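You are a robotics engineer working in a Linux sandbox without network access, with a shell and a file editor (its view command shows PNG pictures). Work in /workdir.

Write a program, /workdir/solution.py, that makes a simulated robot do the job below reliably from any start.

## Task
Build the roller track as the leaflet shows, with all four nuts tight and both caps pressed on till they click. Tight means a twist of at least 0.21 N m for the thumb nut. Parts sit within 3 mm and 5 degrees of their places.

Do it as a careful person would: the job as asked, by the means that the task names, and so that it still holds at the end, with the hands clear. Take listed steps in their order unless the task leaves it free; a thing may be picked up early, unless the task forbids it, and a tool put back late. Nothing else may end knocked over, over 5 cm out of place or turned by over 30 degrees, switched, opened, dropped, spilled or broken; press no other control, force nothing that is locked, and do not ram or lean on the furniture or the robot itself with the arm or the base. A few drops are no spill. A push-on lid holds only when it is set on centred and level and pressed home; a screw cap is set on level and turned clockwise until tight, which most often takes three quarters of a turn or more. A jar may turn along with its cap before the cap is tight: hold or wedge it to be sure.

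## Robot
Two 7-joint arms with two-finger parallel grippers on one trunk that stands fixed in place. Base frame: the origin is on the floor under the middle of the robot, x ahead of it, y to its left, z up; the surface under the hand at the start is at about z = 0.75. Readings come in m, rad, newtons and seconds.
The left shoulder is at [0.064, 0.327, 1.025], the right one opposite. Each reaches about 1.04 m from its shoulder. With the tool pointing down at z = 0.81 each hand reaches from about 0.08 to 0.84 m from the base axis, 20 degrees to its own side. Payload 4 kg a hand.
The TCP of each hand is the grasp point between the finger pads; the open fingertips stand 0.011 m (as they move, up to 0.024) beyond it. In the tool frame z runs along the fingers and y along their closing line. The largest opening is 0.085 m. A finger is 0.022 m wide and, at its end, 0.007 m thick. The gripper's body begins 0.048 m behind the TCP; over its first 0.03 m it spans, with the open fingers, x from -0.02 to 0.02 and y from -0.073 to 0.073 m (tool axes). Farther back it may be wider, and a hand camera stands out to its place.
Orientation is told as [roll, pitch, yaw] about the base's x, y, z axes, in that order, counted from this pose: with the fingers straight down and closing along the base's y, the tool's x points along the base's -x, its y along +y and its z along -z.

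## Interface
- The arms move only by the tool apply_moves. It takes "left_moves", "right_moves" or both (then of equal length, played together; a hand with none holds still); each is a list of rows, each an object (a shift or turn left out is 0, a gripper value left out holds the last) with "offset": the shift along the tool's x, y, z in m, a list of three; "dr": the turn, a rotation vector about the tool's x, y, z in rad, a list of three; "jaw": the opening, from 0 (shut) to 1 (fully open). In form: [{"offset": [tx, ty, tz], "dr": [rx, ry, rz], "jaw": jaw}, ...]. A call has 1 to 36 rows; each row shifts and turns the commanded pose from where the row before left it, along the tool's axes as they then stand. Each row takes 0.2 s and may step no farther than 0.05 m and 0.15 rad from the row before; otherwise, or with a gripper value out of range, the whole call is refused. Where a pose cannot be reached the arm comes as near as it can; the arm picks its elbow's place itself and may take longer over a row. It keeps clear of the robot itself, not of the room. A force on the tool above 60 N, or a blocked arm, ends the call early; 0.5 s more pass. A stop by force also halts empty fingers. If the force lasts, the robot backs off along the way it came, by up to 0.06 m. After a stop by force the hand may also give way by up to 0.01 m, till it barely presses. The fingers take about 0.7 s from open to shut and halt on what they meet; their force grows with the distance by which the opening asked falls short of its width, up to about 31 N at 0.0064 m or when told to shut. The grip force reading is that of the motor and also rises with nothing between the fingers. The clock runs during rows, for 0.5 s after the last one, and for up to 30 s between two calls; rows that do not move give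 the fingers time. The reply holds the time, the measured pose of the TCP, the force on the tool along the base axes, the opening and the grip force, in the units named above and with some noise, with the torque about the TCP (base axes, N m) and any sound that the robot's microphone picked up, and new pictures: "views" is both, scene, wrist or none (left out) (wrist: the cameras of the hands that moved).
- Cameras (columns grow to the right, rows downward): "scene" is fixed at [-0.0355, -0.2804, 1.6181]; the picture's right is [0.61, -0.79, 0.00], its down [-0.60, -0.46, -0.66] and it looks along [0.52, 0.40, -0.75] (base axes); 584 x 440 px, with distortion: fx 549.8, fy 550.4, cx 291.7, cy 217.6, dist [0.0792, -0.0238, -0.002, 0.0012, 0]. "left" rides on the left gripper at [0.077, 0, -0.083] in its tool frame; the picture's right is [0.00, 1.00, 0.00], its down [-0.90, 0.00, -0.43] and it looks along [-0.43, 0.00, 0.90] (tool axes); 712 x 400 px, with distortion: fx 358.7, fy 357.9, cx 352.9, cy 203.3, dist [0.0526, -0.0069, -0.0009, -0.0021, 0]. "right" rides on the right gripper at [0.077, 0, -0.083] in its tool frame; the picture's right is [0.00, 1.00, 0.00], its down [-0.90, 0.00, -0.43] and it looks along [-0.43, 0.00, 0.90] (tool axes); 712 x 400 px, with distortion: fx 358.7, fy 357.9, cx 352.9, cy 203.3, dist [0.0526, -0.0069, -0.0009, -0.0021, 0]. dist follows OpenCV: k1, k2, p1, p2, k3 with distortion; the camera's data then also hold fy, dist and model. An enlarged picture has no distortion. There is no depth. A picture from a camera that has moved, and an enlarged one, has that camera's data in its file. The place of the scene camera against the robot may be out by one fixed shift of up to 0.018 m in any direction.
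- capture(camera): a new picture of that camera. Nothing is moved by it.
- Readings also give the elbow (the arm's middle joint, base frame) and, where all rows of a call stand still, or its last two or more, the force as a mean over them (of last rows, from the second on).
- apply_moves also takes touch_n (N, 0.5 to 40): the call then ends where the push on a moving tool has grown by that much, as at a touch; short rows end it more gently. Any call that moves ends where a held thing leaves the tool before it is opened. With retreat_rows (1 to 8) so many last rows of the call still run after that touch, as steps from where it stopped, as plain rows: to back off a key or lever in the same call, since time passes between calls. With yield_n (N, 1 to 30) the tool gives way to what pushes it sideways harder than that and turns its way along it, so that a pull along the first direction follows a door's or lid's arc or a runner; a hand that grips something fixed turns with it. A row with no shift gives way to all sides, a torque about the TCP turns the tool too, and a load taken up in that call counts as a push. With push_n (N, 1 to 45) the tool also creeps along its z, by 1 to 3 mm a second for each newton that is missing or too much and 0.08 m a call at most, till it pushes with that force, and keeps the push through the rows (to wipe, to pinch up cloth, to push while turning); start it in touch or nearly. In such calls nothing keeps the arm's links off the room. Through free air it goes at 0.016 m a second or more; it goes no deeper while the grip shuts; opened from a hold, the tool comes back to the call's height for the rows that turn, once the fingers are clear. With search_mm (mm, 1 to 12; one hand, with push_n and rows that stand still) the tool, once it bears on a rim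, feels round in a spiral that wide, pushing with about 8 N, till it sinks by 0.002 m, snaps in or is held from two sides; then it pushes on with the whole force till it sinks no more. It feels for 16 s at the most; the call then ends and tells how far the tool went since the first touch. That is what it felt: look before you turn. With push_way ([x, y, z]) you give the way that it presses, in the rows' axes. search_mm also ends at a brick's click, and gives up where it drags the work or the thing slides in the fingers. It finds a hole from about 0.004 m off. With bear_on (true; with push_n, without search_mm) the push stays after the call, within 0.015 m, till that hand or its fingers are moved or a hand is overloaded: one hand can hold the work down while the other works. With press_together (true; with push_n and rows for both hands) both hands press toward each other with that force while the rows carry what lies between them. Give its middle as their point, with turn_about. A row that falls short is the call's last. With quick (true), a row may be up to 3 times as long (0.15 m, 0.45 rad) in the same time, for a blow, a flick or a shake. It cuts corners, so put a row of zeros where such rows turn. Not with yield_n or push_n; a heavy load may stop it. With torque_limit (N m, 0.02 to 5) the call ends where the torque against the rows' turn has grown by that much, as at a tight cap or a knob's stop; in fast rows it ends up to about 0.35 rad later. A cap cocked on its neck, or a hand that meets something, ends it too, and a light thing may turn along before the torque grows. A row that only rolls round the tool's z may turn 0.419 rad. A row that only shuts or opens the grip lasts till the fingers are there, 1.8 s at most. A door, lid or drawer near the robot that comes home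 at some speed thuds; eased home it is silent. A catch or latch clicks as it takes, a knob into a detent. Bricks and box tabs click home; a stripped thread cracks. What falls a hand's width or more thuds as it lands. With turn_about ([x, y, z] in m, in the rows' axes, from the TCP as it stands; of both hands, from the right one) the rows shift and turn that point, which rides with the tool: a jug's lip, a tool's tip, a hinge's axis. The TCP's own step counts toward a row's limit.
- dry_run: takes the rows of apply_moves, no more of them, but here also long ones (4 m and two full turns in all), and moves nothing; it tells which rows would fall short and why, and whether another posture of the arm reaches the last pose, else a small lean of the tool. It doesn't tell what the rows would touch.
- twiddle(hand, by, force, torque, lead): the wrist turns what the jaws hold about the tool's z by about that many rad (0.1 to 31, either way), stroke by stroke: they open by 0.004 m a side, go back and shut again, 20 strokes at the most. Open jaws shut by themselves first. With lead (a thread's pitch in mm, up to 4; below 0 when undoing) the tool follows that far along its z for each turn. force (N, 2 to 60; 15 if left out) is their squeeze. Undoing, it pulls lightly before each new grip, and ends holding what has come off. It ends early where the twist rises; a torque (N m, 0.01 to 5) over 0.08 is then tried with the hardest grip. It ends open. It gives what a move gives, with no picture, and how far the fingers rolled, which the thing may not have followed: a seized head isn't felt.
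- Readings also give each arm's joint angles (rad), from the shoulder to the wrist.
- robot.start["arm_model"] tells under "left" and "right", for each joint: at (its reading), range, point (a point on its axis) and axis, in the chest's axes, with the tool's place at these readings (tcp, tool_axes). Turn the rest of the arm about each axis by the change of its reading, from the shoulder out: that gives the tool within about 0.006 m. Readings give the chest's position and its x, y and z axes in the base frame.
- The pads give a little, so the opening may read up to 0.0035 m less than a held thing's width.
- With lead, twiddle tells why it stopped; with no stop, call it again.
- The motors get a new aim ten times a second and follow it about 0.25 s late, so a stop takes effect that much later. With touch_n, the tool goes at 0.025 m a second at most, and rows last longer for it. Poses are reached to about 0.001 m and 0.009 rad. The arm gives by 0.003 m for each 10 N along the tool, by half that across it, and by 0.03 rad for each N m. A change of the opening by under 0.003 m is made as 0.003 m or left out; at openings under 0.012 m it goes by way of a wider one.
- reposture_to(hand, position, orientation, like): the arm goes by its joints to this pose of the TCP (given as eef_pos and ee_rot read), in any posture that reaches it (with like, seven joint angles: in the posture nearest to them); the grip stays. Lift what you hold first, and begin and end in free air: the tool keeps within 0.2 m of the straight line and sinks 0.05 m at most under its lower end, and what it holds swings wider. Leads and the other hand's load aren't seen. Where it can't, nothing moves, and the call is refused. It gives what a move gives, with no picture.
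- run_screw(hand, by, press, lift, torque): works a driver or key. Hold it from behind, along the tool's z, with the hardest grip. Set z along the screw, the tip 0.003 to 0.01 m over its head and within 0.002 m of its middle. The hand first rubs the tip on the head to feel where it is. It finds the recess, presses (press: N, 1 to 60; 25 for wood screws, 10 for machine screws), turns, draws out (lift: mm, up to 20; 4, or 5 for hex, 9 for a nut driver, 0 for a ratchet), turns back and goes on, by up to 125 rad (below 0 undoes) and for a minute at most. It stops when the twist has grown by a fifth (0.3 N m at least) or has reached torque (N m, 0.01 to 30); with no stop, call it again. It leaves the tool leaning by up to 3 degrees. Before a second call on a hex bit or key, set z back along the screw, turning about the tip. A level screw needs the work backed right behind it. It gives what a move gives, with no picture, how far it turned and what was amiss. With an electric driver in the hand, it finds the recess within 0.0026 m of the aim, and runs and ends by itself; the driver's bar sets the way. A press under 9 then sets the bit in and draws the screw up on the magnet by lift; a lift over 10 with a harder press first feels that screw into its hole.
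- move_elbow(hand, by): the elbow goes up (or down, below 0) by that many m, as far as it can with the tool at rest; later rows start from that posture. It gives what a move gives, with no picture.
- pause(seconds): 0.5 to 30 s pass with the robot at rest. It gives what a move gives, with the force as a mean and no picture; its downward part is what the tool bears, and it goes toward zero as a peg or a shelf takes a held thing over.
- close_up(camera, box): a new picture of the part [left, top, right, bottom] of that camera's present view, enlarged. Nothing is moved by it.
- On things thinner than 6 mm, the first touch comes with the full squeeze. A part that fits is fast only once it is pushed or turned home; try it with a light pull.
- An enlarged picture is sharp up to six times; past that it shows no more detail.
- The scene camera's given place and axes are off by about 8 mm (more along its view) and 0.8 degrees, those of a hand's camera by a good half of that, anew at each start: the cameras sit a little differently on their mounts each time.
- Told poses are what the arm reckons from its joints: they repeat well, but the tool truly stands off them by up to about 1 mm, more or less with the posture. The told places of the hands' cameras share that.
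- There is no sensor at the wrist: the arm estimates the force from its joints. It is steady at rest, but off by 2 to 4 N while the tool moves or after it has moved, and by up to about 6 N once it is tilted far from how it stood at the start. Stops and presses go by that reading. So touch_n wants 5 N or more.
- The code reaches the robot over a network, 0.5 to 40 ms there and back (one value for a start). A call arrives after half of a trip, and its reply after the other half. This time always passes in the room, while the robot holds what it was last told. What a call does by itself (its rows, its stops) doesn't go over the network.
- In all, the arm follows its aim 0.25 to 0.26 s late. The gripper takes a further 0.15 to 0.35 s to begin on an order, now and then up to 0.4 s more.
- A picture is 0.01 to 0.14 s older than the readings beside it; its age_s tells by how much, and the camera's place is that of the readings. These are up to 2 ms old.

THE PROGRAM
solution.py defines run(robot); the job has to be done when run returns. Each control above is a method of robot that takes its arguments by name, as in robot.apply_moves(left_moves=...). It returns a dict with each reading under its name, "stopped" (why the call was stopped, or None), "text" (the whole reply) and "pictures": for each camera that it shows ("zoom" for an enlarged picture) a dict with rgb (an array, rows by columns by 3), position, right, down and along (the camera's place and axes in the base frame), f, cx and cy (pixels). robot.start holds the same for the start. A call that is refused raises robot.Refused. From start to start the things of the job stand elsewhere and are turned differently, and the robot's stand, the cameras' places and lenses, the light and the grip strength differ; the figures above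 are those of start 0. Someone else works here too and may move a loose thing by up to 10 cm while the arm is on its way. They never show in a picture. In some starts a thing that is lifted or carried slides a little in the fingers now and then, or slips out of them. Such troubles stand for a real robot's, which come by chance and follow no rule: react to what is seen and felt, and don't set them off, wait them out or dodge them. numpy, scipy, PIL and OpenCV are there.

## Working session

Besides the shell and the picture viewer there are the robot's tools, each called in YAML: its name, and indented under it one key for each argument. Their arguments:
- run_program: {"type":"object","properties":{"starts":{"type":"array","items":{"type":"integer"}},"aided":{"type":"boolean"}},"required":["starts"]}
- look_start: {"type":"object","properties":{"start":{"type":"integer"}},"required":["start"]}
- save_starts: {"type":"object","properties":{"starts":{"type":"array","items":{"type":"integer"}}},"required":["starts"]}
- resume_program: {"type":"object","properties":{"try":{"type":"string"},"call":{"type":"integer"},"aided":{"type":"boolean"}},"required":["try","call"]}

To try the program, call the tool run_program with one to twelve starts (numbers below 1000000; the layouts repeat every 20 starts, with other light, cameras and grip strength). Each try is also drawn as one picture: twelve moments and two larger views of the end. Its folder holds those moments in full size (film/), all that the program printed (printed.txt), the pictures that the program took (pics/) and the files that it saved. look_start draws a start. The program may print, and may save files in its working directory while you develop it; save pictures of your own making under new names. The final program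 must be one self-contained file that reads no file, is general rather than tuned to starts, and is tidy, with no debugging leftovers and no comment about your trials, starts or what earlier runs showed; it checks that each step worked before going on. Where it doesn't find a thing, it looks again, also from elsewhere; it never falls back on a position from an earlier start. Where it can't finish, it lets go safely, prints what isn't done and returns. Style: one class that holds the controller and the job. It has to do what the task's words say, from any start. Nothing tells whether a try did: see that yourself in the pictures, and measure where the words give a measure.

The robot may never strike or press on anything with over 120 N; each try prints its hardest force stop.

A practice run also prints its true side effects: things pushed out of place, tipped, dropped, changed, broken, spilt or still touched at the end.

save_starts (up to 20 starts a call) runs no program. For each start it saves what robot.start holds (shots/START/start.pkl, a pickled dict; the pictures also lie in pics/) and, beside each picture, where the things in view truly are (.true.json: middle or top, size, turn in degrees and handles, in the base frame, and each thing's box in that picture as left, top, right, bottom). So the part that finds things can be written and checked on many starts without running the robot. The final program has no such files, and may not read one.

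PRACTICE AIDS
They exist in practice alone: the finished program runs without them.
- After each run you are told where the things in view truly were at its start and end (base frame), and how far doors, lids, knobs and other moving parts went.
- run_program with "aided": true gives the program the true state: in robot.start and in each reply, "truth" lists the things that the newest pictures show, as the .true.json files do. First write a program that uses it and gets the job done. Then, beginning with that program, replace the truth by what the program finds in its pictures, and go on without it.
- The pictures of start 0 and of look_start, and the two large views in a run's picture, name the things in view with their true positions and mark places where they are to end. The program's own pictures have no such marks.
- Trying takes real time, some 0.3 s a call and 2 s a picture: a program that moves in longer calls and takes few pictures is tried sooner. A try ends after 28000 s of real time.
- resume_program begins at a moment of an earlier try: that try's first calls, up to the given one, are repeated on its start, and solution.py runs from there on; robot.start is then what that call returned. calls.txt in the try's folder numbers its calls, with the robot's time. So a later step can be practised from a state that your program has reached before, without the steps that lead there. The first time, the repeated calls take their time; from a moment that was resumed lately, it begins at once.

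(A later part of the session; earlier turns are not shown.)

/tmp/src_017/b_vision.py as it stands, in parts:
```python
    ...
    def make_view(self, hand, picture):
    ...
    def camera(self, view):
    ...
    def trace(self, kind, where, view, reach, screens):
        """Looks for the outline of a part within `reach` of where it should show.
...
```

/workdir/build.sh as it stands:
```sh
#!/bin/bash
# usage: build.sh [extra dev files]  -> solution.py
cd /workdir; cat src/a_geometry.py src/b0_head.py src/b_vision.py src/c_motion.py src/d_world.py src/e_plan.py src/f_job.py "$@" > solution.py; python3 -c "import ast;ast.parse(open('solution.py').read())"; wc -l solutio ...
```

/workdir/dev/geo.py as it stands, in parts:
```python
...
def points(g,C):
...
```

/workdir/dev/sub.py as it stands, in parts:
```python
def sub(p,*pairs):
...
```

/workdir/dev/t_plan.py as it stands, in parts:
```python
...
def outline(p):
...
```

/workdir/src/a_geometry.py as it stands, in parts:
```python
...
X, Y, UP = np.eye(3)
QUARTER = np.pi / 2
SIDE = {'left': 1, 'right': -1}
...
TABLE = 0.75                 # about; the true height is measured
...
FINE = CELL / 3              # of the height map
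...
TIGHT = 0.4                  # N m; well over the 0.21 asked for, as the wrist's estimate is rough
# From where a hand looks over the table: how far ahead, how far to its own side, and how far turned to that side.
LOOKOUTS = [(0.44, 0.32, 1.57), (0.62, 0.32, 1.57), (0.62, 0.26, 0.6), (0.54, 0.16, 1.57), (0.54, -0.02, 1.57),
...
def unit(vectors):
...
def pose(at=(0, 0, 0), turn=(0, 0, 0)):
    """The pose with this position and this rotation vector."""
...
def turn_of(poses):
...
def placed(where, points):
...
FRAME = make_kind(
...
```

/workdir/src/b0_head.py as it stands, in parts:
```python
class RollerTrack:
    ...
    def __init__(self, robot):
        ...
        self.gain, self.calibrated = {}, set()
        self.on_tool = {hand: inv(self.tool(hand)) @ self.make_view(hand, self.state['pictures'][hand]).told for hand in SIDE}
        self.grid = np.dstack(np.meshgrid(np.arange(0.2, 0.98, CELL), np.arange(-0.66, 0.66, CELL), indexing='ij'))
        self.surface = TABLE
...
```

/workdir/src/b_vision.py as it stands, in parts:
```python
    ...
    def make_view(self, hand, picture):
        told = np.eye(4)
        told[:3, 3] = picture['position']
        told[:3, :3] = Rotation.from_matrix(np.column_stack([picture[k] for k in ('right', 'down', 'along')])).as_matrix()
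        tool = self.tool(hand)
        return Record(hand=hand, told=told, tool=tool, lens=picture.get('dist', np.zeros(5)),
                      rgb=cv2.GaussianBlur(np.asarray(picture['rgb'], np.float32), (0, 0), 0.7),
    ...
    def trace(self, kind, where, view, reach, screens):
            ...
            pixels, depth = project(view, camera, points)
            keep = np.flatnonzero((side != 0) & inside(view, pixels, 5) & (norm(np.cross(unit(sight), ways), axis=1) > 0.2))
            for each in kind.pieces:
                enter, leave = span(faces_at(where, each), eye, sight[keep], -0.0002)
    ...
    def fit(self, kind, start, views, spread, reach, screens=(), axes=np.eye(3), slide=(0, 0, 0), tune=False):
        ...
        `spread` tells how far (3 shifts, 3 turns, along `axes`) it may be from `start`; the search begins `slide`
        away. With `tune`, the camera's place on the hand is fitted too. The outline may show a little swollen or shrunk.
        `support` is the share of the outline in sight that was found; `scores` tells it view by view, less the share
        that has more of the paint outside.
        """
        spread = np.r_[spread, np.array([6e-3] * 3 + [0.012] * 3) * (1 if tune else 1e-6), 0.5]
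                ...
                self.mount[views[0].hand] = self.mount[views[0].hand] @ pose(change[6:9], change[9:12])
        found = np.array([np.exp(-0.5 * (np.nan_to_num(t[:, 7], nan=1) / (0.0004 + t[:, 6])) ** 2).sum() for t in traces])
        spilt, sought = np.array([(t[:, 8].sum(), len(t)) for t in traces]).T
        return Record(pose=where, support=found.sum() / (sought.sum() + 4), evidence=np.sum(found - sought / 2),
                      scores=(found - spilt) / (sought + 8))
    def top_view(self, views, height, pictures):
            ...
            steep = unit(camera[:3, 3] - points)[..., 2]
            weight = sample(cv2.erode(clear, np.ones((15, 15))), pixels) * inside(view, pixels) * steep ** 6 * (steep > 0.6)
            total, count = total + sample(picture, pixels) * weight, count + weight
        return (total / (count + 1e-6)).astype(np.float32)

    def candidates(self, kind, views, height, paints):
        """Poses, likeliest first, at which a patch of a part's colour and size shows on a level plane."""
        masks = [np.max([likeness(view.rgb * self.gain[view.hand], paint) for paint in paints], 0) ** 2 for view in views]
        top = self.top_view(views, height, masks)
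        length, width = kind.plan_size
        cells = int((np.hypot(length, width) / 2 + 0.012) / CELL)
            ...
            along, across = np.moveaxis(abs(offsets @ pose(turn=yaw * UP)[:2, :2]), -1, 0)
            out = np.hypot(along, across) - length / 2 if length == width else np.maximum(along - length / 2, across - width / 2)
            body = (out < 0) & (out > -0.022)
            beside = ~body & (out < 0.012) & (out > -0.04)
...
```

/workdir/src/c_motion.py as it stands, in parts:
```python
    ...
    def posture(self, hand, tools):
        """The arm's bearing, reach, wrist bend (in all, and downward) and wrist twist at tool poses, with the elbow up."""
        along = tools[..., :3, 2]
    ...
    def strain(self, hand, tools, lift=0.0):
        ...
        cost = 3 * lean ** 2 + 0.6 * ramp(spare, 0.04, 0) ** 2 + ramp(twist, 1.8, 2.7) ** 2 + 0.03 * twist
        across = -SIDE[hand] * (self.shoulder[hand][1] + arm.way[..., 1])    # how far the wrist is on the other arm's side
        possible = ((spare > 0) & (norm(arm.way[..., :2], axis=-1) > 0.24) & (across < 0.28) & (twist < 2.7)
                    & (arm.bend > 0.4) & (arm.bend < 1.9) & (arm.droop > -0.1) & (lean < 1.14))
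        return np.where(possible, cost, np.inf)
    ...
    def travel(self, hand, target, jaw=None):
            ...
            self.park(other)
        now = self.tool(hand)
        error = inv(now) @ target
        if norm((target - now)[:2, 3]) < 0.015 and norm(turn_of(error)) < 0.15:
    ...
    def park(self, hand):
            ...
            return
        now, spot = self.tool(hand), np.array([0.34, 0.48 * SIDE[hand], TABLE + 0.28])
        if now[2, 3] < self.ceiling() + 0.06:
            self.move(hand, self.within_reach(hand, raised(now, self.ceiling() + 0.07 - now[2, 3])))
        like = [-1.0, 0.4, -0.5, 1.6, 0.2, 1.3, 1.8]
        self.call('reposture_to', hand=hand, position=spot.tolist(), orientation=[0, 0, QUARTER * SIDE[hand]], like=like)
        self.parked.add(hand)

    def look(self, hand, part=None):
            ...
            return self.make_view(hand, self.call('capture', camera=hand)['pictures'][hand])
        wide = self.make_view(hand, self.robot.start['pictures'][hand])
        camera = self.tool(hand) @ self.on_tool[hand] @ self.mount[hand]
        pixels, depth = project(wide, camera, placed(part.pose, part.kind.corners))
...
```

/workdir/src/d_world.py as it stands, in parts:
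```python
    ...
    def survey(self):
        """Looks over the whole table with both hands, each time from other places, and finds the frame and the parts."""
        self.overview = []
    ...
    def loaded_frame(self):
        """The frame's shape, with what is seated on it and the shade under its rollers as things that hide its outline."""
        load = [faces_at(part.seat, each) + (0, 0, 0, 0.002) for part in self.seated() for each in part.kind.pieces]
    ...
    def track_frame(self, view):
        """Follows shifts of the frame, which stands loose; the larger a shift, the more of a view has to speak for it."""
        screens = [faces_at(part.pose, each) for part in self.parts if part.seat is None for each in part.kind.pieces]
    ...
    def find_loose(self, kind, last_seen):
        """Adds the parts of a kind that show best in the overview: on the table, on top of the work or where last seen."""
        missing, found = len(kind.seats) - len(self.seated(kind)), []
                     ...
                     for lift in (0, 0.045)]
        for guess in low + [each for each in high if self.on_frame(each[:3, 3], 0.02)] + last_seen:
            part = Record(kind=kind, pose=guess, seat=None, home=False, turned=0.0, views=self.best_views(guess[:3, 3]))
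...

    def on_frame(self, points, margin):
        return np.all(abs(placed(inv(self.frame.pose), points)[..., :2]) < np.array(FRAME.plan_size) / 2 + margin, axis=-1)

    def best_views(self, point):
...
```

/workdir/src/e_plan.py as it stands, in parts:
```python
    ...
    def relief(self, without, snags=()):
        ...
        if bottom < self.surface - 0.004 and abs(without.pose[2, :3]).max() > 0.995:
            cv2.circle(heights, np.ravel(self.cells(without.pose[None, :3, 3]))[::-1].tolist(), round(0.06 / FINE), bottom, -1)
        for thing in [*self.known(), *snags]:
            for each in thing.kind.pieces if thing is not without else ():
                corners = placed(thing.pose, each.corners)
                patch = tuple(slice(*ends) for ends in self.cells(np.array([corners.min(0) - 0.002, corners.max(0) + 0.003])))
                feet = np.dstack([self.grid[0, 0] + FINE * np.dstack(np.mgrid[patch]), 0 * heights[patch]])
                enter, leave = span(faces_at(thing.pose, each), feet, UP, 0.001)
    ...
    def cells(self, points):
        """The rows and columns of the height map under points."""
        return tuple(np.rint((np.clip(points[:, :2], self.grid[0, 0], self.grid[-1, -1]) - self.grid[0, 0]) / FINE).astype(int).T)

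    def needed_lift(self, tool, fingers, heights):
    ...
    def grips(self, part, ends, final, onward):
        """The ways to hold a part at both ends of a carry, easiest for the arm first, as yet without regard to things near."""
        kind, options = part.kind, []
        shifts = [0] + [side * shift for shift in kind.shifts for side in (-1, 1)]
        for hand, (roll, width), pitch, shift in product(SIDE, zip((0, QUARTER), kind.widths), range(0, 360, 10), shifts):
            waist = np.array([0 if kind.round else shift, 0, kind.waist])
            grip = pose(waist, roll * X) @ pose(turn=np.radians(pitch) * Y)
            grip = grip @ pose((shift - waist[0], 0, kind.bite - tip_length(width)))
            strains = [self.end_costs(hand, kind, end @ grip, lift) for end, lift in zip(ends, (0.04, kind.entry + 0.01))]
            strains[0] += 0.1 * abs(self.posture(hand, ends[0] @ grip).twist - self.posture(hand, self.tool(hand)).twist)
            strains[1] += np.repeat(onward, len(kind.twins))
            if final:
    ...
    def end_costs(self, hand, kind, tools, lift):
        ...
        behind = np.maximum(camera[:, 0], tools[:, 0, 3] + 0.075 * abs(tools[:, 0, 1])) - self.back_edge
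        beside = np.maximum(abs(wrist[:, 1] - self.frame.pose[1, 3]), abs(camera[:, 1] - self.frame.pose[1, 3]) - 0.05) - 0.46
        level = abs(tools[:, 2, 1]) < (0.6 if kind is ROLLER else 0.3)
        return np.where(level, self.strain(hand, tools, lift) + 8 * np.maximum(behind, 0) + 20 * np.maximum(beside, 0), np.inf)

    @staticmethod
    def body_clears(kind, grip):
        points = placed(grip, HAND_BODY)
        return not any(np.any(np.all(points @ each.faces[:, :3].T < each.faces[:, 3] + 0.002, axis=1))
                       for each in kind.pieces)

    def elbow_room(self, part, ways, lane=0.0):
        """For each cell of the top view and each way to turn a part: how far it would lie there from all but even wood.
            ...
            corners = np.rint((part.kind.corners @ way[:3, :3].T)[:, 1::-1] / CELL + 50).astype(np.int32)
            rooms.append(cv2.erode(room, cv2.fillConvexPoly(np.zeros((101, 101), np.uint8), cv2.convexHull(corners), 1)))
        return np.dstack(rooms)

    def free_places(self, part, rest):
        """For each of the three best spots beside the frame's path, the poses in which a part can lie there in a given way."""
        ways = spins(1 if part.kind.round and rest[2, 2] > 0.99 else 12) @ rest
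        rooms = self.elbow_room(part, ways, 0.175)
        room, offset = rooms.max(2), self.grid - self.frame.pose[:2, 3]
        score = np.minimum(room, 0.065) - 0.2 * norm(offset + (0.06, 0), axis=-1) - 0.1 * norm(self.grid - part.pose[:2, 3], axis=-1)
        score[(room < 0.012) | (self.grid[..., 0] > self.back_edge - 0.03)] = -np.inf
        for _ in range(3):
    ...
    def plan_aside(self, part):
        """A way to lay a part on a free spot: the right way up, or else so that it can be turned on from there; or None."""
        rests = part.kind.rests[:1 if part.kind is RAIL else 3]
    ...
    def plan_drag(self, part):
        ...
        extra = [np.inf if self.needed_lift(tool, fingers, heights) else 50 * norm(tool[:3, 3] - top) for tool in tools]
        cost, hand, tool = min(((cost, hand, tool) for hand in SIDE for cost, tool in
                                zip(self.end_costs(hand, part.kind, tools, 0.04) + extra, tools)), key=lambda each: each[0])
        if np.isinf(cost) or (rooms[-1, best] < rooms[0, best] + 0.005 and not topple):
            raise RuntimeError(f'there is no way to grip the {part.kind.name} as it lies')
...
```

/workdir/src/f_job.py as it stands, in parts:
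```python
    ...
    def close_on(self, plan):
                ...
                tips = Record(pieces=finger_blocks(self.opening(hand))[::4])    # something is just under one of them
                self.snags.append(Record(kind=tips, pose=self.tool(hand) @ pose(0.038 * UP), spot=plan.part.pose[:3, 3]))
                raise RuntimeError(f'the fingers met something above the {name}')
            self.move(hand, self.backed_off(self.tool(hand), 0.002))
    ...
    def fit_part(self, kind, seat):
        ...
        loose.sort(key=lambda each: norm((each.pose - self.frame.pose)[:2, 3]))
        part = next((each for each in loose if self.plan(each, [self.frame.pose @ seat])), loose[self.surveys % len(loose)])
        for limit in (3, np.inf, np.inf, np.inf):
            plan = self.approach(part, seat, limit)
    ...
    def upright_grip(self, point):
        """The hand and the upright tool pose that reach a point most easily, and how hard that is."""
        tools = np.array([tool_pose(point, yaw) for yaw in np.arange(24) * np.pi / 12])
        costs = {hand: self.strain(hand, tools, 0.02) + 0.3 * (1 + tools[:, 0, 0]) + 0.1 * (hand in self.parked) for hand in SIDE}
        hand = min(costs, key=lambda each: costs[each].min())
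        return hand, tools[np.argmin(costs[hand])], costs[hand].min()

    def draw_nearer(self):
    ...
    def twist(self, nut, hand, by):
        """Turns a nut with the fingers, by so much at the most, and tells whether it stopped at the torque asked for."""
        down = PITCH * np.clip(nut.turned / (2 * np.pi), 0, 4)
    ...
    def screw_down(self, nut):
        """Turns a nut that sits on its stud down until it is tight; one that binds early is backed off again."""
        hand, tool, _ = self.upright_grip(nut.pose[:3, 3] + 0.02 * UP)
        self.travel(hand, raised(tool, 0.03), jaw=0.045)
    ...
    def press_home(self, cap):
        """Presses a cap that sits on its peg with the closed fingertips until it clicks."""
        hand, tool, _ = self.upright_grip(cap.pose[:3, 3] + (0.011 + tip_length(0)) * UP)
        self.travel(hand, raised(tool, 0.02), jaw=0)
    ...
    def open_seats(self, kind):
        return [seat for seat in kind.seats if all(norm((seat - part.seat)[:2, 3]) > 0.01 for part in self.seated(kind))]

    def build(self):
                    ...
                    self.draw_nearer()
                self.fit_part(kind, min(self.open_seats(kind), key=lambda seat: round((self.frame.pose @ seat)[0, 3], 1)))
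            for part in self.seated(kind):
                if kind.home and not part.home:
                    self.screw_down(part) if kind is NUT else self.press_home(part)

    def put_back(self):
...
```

```bash
cd /workdir; python3 - <<'E'
exec(open('/workdir/dev/sub.py').read())
sub('src/b0_head.py',
("""        self.on_tool = {hand: inv(self.tool(hand)) @ self.make_view(hand, self.state['pictures'][hand]).told for hand in SIDE}
""","""        self.first_view = {hand: self.make_view(hand, robot.start['pictures'][hand]) for hand in SIDE}
        self.on_tool = {hand: inv(view.tool) @ view.told for hand, view in self.first_view.items()}
"""))
sub('src/b_vision.py',
("""        told = np.eye(4)
        told[:3, 3] = picture['position']
        told[:3, :3] = Rotation.from_matrix(np.column_stack([picture[k] for k in ('right', 'down', 'along')])).as_matrix()
        tool = self.tool(hand)
""","""        axes = np.column_stack([picture[name] for name in ('right', 'down', 'along')])
        told, tool = pose(picture['position'], turn_of(axes)), self.tool(hand)
"""),
("""            keep = np.flatnonzero((side != 0) & inside(view, pixels, 5) & (norm(np.cross(unit(sight), ways), axis=1) > 0.2))
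""","""            crosswise = norm(np.cross(unit(sight), ways), axis=1) > 0.2
            keep = np.flatnonzero((side != 0) & inside(view, pixels, 5) & crosswise)
"""),
("""        away. With `tune`, the camera's place on the hand is fitted too. The outline may show a little swollen or shrunk.
        `support` is the share of the outline in sight that was found; `scores` tells it view by view, less the share
        that has more of the paint outside.
""","""        away. With `tune`, the camera's place on the hand is fitted too. The outline may show a little swollen or
        shrunk. `support` is the share of the outline in sight that was found; `scores` tells it view by view, less the
        share that has more of the paint outside; `evidence` counts the points found against those missed.
"""),
("""        found = np.array([np.exp(-0.5 * (np.nan_to_num(t[:, 7], nan=1) / (0.0004 + t[:, 6])) ** 2).sum() for t in traces])
        spilt, sought = np.array([(t[:, 8].sum(), len(t)) for t in traces]).T
""","""        misfits = [np.nan_to_num(trace[:, 7], nan=1) / (0.0004 + trace[:, 6]) for trace in traces]
        found = np.array([np.exp(-0.5 * misfit ** 2).sum() for misfit in misfits])
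        spilt, sought = np.array([(trace[:, 8].sum(), len(trace)) for trace in traces]).T
"""),
("""            weight = sample(cv2.erode(clear, np.ones((15, 15))), pixels) * inside(view, pixels) * steep ** 6 * (steep > 0.6)
""","""            weight = sample(cv2.erode(clear, np.ones((15, 15))), pixels) * inside(view, pixels)
            weight = weight * steep ** 6 * (steep > 0.6)
"""),
("""        masks = [np.max([likeness(view.rgb * self.gain[view.hand], paint) for paint in paints], 0) ** 2 for view in views]
""","""        masks = [np.max([likeness(view.rgb * self.gain[view.hand], paint) for paint in paints], 0) ** 2
                 for view in views]
"""),
("""            out = np.hypot(along, across) - length / 2 if length == width else np.maximum(along - length / 2, across - width / 2)
""","""            if length == width:
                out = np.hypot(along, across) - length / 2
            else:
                out = np.maximum(along - length / 2, across - width / 2)
"""))
sub('src/c_motion.py',
("""The arm's bearing, reach, wrist bend (in all, and downward) and wrist twist at tool poses, with the elbow up.""",
 """How an arm stands at tool poses, elbow up: its bearing and reach, and its wrist's twist, bend and droop."""),
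("""        across = -SIDE[hand] * (self.shoulder[hand][1] + arm.way[..., 1])    # how far the wrist is on the other arm's side
        possible = ((spare > 0) & (norm(arm.way[..., :2], axis=-1) > 0.24) & (across < 0.28) & (twist < 2.7)
""","""        past_middle = -SIDE[hand] * (self.shoulder[hand][1] + arm.way[..., 1])
        possible = ((spare > 0) & (norm(arm.way[..., :2], axis=-1) > 0.24) & (past_middle < 0.28) & (twist < 2.7)
"""),
("""        now, spot = self.tool(hand), np.array([0.34, 0.48 * SIDE[hand], TABLE + 0.28])
""","""        now = self.tool(hand)
"""),
("""        like = [-1.0, 0.4, -0.5, 1.6, 0.2, 1.3, 1.8]
        self.call('reposture_to', hand=hand, position=spot.tolist(), orientation=[0, 0, QUARTER * SIDE[hand]], like=like)
""","""        self.call('reposture_to', hand=hand, position=[0.34, 0.48 * SIDE[hand], TABLE + 0.28],
                  orientation=[0, 0, QUARTER * SIDE[hand]], like=ELBOW_UP)
"""),
("""        wide = self.make_view(hand, self.robot.start['pictures'][hand])
""","""        wide = self.first_view[hand]
"""))
sub('src/a_geometry.py',
("""# From where a hand looks""","""ELBOW_UP = [-1.0, 0.4, -0.5, 1.6, 0.2, 1.3, 1.8]    # joint angles that a parked arm keeps near
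# From where a hand looks"""))
sub('src/d_world.py',
("Looks over the whole table with both hands, each time from other places, and finds the frame and the parts.","Looks over the table with both hands, each time from other places, and finds the frame and the parts."),
("The frame's shape, with what is seated on it and the shade under its rollers as things that hide its outline.","The frame's shape, with what hides its outline: the parts seated on it and the shade under its rollers."),
("Follows shifts of the frame, which stands loose; the larger a shift, the more of a view has to speak for it.","Follows shifts of the frame, which stands loose; the larger a shift, the more has to speak for it."),
("Adds the parts of a kind that show best in the overview: on the table, on top of the work or where last seen.","Adds the parts of a kind that show best in the overview: on the table, on the work or where last seen."),
("""    def on_frame(self, points, margin):
        return np.all(abs(placed(inv(self.frame.pose), points)[..., :2]) < np.array(FRAME.plan_size) / 2 + margin, axis=-1)
""","""    def over_frame(self, point):
        return np.all(abs(placed(inv(self.frame.pose), point)[:2]) < np.array(FRAME.plan_size) / 2 + 0.02)
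"""),
("self.on_frame(each[:3, 3], 0.02)","self.over_frame(each[:3, 3])"))
sub('src/e_plan.py',
("""            cv2.circle(heights, np.ravel(self.cells(without.pose[None, :3, 3]))[::-1].tolist(), round(0.06 / FINE), bottom, -1)
""","""            row, column = np.ravel(self.cells(without.pose[None, :3, 3])).tolist()
            cv2.circle(heights, (column, row), round(0.06 / FINE), bottom, -1)
"""),
("""                patch = tuple(slice(*ends) for ends in self.cells(np.array([corners.min(0) - 0.002, corners.max(0) + 0.003])))
""","""                bounds = np.array([corners.min(0) - 0.002, corners.max(0) + 0.003])
                patch = tuple(slice(*ends) for ends in self.cells(bounds))
"""),
("""        return tuple(np.rint((np.clip(points[:, :2], self.grid[0, 0], self.grid[-1, -1]) - self.grid[0, 0]) / FINE).astype(int).T)
""","""        low, high = self.grid[0, 0], self.grid[-1, -1]
        return tuple(np.rint((np.clip(points[:, :2], low, high) - low) / FINE).astype(int).T)
"""),
("The ways to hold a part at both ends of a carry, easiest for the arm first, as yet without regard to things near.","The ways to hold a part at both ends of a carry, easiest first, as yet without regard to things near."),
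("""        for hand, (roll, width), pitch, shift in product(SIDE, zip((0, QUARTER), kind.widths), range(0, 360, 10), shifts):
""","""        lifts, rolls = (0.04, kind.entry + 0.01), zip((0, QUARTER), kind.widths)
        for hand, (roll, width), pitch, shift in product(SIDE, rolls, range(0, 360, 10), shifts):
"""),
("""for end, lift in zip(ends, (0.04, kind.entry + 0.01))]
            strains[0] += 0.1 * abs(self.posture(hand, ends[0] @ grip).twist - self.posture(hand, self.tool(hand)).twist)
""","""for end, lift in zip(ends, lifts)]
            twist_now = self.posture(hand, self.tool(hand)).twist
            strains[0] += 0.1 * abs(self.posture(hand, ends[0] @ grip).twist - twist_now)
"""),
("""        beside = np.maximum(abs(wrist[:, 1] - self.frame.pose[1, 3]), abs(camera[:, 1] - self.frame.pose[1, 3]) - 0.05) - 0.46
        level = abs(tools[:, 2, 1]) < (0.6 if kind is ROLLER else 0.3)
        return np.where(level, self.strain(hand, tools, lift) + 8 * np.maximum(behind, 0) + 20 * np.maximum(beside, 0), np.inf)
""","""        middle = self.frame.pose[1, 3]
        beside = np.maximum(abs(wrist[:, 1] - middle) - 0.46, abs(camera[:, 1] - middle) - 0.51)
        costs = self.strain(hand, tools, lift) + 8 * np.maximum(behind, 0) + 20 * np.maximum(beside, 0)
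        return np.where(abs(tools[:, 2, 1]) < (0.6 if kind is ROLLER else 0.3), costs, np.inf)
"""),
("""            rooms.append(cv2.erode(room, cv2.fillConvexPoly(np.zeros((101, 101), np.uint8), cv2.convexHull(corners), 1)))
""","""            footprint = cv2.fillConvexPoly(np.zeros((101, 101), np.uint8), cv2.convexHull(corners), 1)
            rooms.append(cv2.erode(room, footprint))
"""),
("For each of the three best spots beside the frame's path, the poses in which a part can lie there in a given way.","For each of the three best spots beside the frame's path, the poses in which a part can rest there."),
("""        room, offset = rooms.max(2), self.grid - self.frame.pose[:2, 3]
        score = np.minimum(room, 0.065) - 0.2 * norm(offset + (0.06, 0), axis=-1) - 0.1 * norm(self.grid - part.pose[:2, 3], axis=-1)
""","""        room = rooms.max(2)
        to_work = norm(self.grid - self.frame.pose[:2, 3] + (0.06, 0), axis=-1)
        score = np.minimum(room, 0.065) - 0.2 * to_work - 0.1 * norm(self.grid - part.pose[:2, 3], axis=-1)
"""),
("A way to lay a part on a free spot: the right way up, or else so that it can be turned on from there; or None.","A way to lay a part on a free spot, the right way up or so that it can be turned on from there, or None."),
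("""        cost, hand, tool = min(((cost, hand, tool) for hand in SIDE for cost, tool in
                                zip(self.end_costs(hand, part.kind, tools, 0.04) + extra, tools)), key=lambda each: each[0])
""","""        hand, tool, cost = self.easiest(tools, {hand: self.end_costs(hand, part.kind, tools, 0.04) + extra
                                                for hand in SIDE})
"""),
("""    def elbow_room(self""",'''    @staticmethod
    def easiest(tools, costs):
        """The hand and the tool pose that cost least, and that cost."""
        hand = min(costs, key=lambda each: costs[each].min())
        return hand, tools[np.argmin(costs[hand])], costs[hand].min()

    def elbow_room(self'''))
sub('src/f_job.py',
("""                self.snags.append(Record(kind=tips, pose=self.tool(hand) @ pose(0.038 * UP), spot=plan.part.pose[:3, 3]))
""","""                below = self.tool(hand) @ pose(0.038 * UP)
                self.snags.append(Record(kind=tips, pose=below, spot=plan.part.pose[:3, 3]))
"""),
("""        part = next((each for each in loose if self.plan(each, [self.frame.pose @ seat])), loose[self.surveys % len(loose)])
""","""        ready = (each for each in loose if self.plan(each, [self.frame.pose @ seat]))
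        part = next(ready, loose[self.surveys % len(loose)])
"""),
('''        """The hand and the upright tool pose that reach a point most easily, and how hard that is."""
''','''        """The hand and the upright tool pose that reach a point most easily."""
'''),
("""        costs = {hand: self.strain(hand, tools, 0.02) + 0.3 * (1 + tools[:, 0, 0]) + 0.1 * (hand in self.parked) for hand in SIDE}
        hand = min(costs, key=lambda each: costs[each].min())
        return hand, tools[np.argmin(costs[hand])], costs[hand].min()
""","""        return self.easiest(tools, {hand: self.strain(hand, tools, 0.02) + 0.3 * tools[:, 0, 0]
                                    + 0.1 * (hand in self.parked) for hand in SIDE})[:2]
"""),
("hand, tool, _ = self.upright_grip(nut","hand, tool = self.upright_grip(nut"),
("hand, tool, _ = self.upright_grip(cap","hand, tool = self.upright_grip(cap"),
("Turns a nut with the fingers, by so much at the most, and tells whether it stopped at the torque asked for.","Turns a nut with the fingers, by so much at the most, and tells whether it stopped at the torque."),
("""        return [seat for seat in kind.seats if all(norm((seat - part.seat)[:2, 3]) > 0.01 for part in self.seated(kind))]
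""",'''        """The seats of a kind that are still empty, those nearer to the robot first."""
        taken = [part.seat for part in self.seated(kind)]
        seats = [seat for seat in kind.seats if all(norm((seat - each)[:2, 3]) > 0.01 for each in taken)]
        return sorted(seats, key=lambda seat: round((self.frame.pose @ seat)[0, 3], 1))
'''),
("self.fit_part(kind, min(self.open_seats(kind), key=lambda seat: round((self.frame.pose @ seat)[0, 3], 1)))","self.fit_part(kind, self.open_seats(kind)[0])"),
("""                    self.screw_down(part) if kind is NUT else self.press_home(part)
""","""                    fasten = self.screw_down if kind is NUT else self.press_home
                    fasten(part)
"""))
E
grep -n "on_frame\|upright_grip" src/*.py dev/wrap.py dev/drops.py dev/inject.py; ./build.sh;  awk 'length>120 {print FILENAME": "FNR": "length": "$0}' src/*.py; python3 dev/t_aside.py; sed -n 20,34p src/a_geometry.py
```

```text
src/f_job.py:174:    def upright_grip(self, point):
src/f_job.py:227:        hand, tool = self.upright_grip(nut.pose[:3, 3] + 0.02 * UP)
src/f_job.py:244:        hand, tool = self.upright_grip(cap.pose[:3, 3] + (0.011 + tip_length(0)) * UP)
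1322 solution.py
017_start80 [ 0.5118 -0.1234  0.7652] [-0.  0.  1.] -> ('left', np.float64(0.11), array([ 0.512 , -0.123 ,  0.7653]), array([0., 0., 1.])) 0.7s
017_start85 [ 0.5344 -0.171   0.7709] [-0.55  0.83 -0.  ] -> ('left', np.float64(4.68), array([ 0.536 , -0.171 ,  0.7705]), array([-1.,  0.,  0.])) 7.8s
017_start85 [ 0.536  -0.171   0.7705] [-1.  0.  0.] -> ('left', np.float64(4.42), array([ 0.539 , -0.177 ,  0.7646]), array([0., 0., 1.])) 0.6s
FINGERS_DOWN = np.diag([-1.0, 1.0, -1.0, 1.0])
FULL_OPENING = 0.085
TABLE = 0.75                 # about; the true height is measured
CELL = 0.003                 # of the top views
FINE = CELL / 3              # of the height map
HEADROOM = 0.066             # between the TCP and the highest thing, on the way from place to place
HOVER = 0.06                 # how far above a grip the hand takes its last look
PITCH = 0.001                # of the studs' thread
GLANCING = 0.27              # sine of the angle under which a face mirrors the wood instead of showing its paint
PATIENCE = 12                # setbacks in a row, with nothing gained, after which the job is given up
TIGHT = 0.4                  # N m; well over the 0.21 asked for, as the wrist's estimate is rough
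ELBOW_UP = [-1.0, 0.4, -0.5, 1.6, 0.2, 1.3, 1.8]    # joint angles that a parked arm keeps near
# From where a hand looks over the table: how far ahead, how far to its own side, and how far turned to that side.
LOOKOUTS = [(0.44, 0.32, 1.57), (0.62, 0.32, 1.57), (0.62, 0.26, 0.6), (0.54, 0.16, 1.57), (0.54, -0.02, 1.57),
            (0.42, 0.08, 0.2)]
```

```bash
cd /workdir; cp -r src /tmp/src_018; ./build.sh dev/wrap.py; df -h /workdir | tail -1; du -sh runs
```

```text
1389 solution.py
/dev/vda        252G   17G   65G  21% /
15G	runs
```

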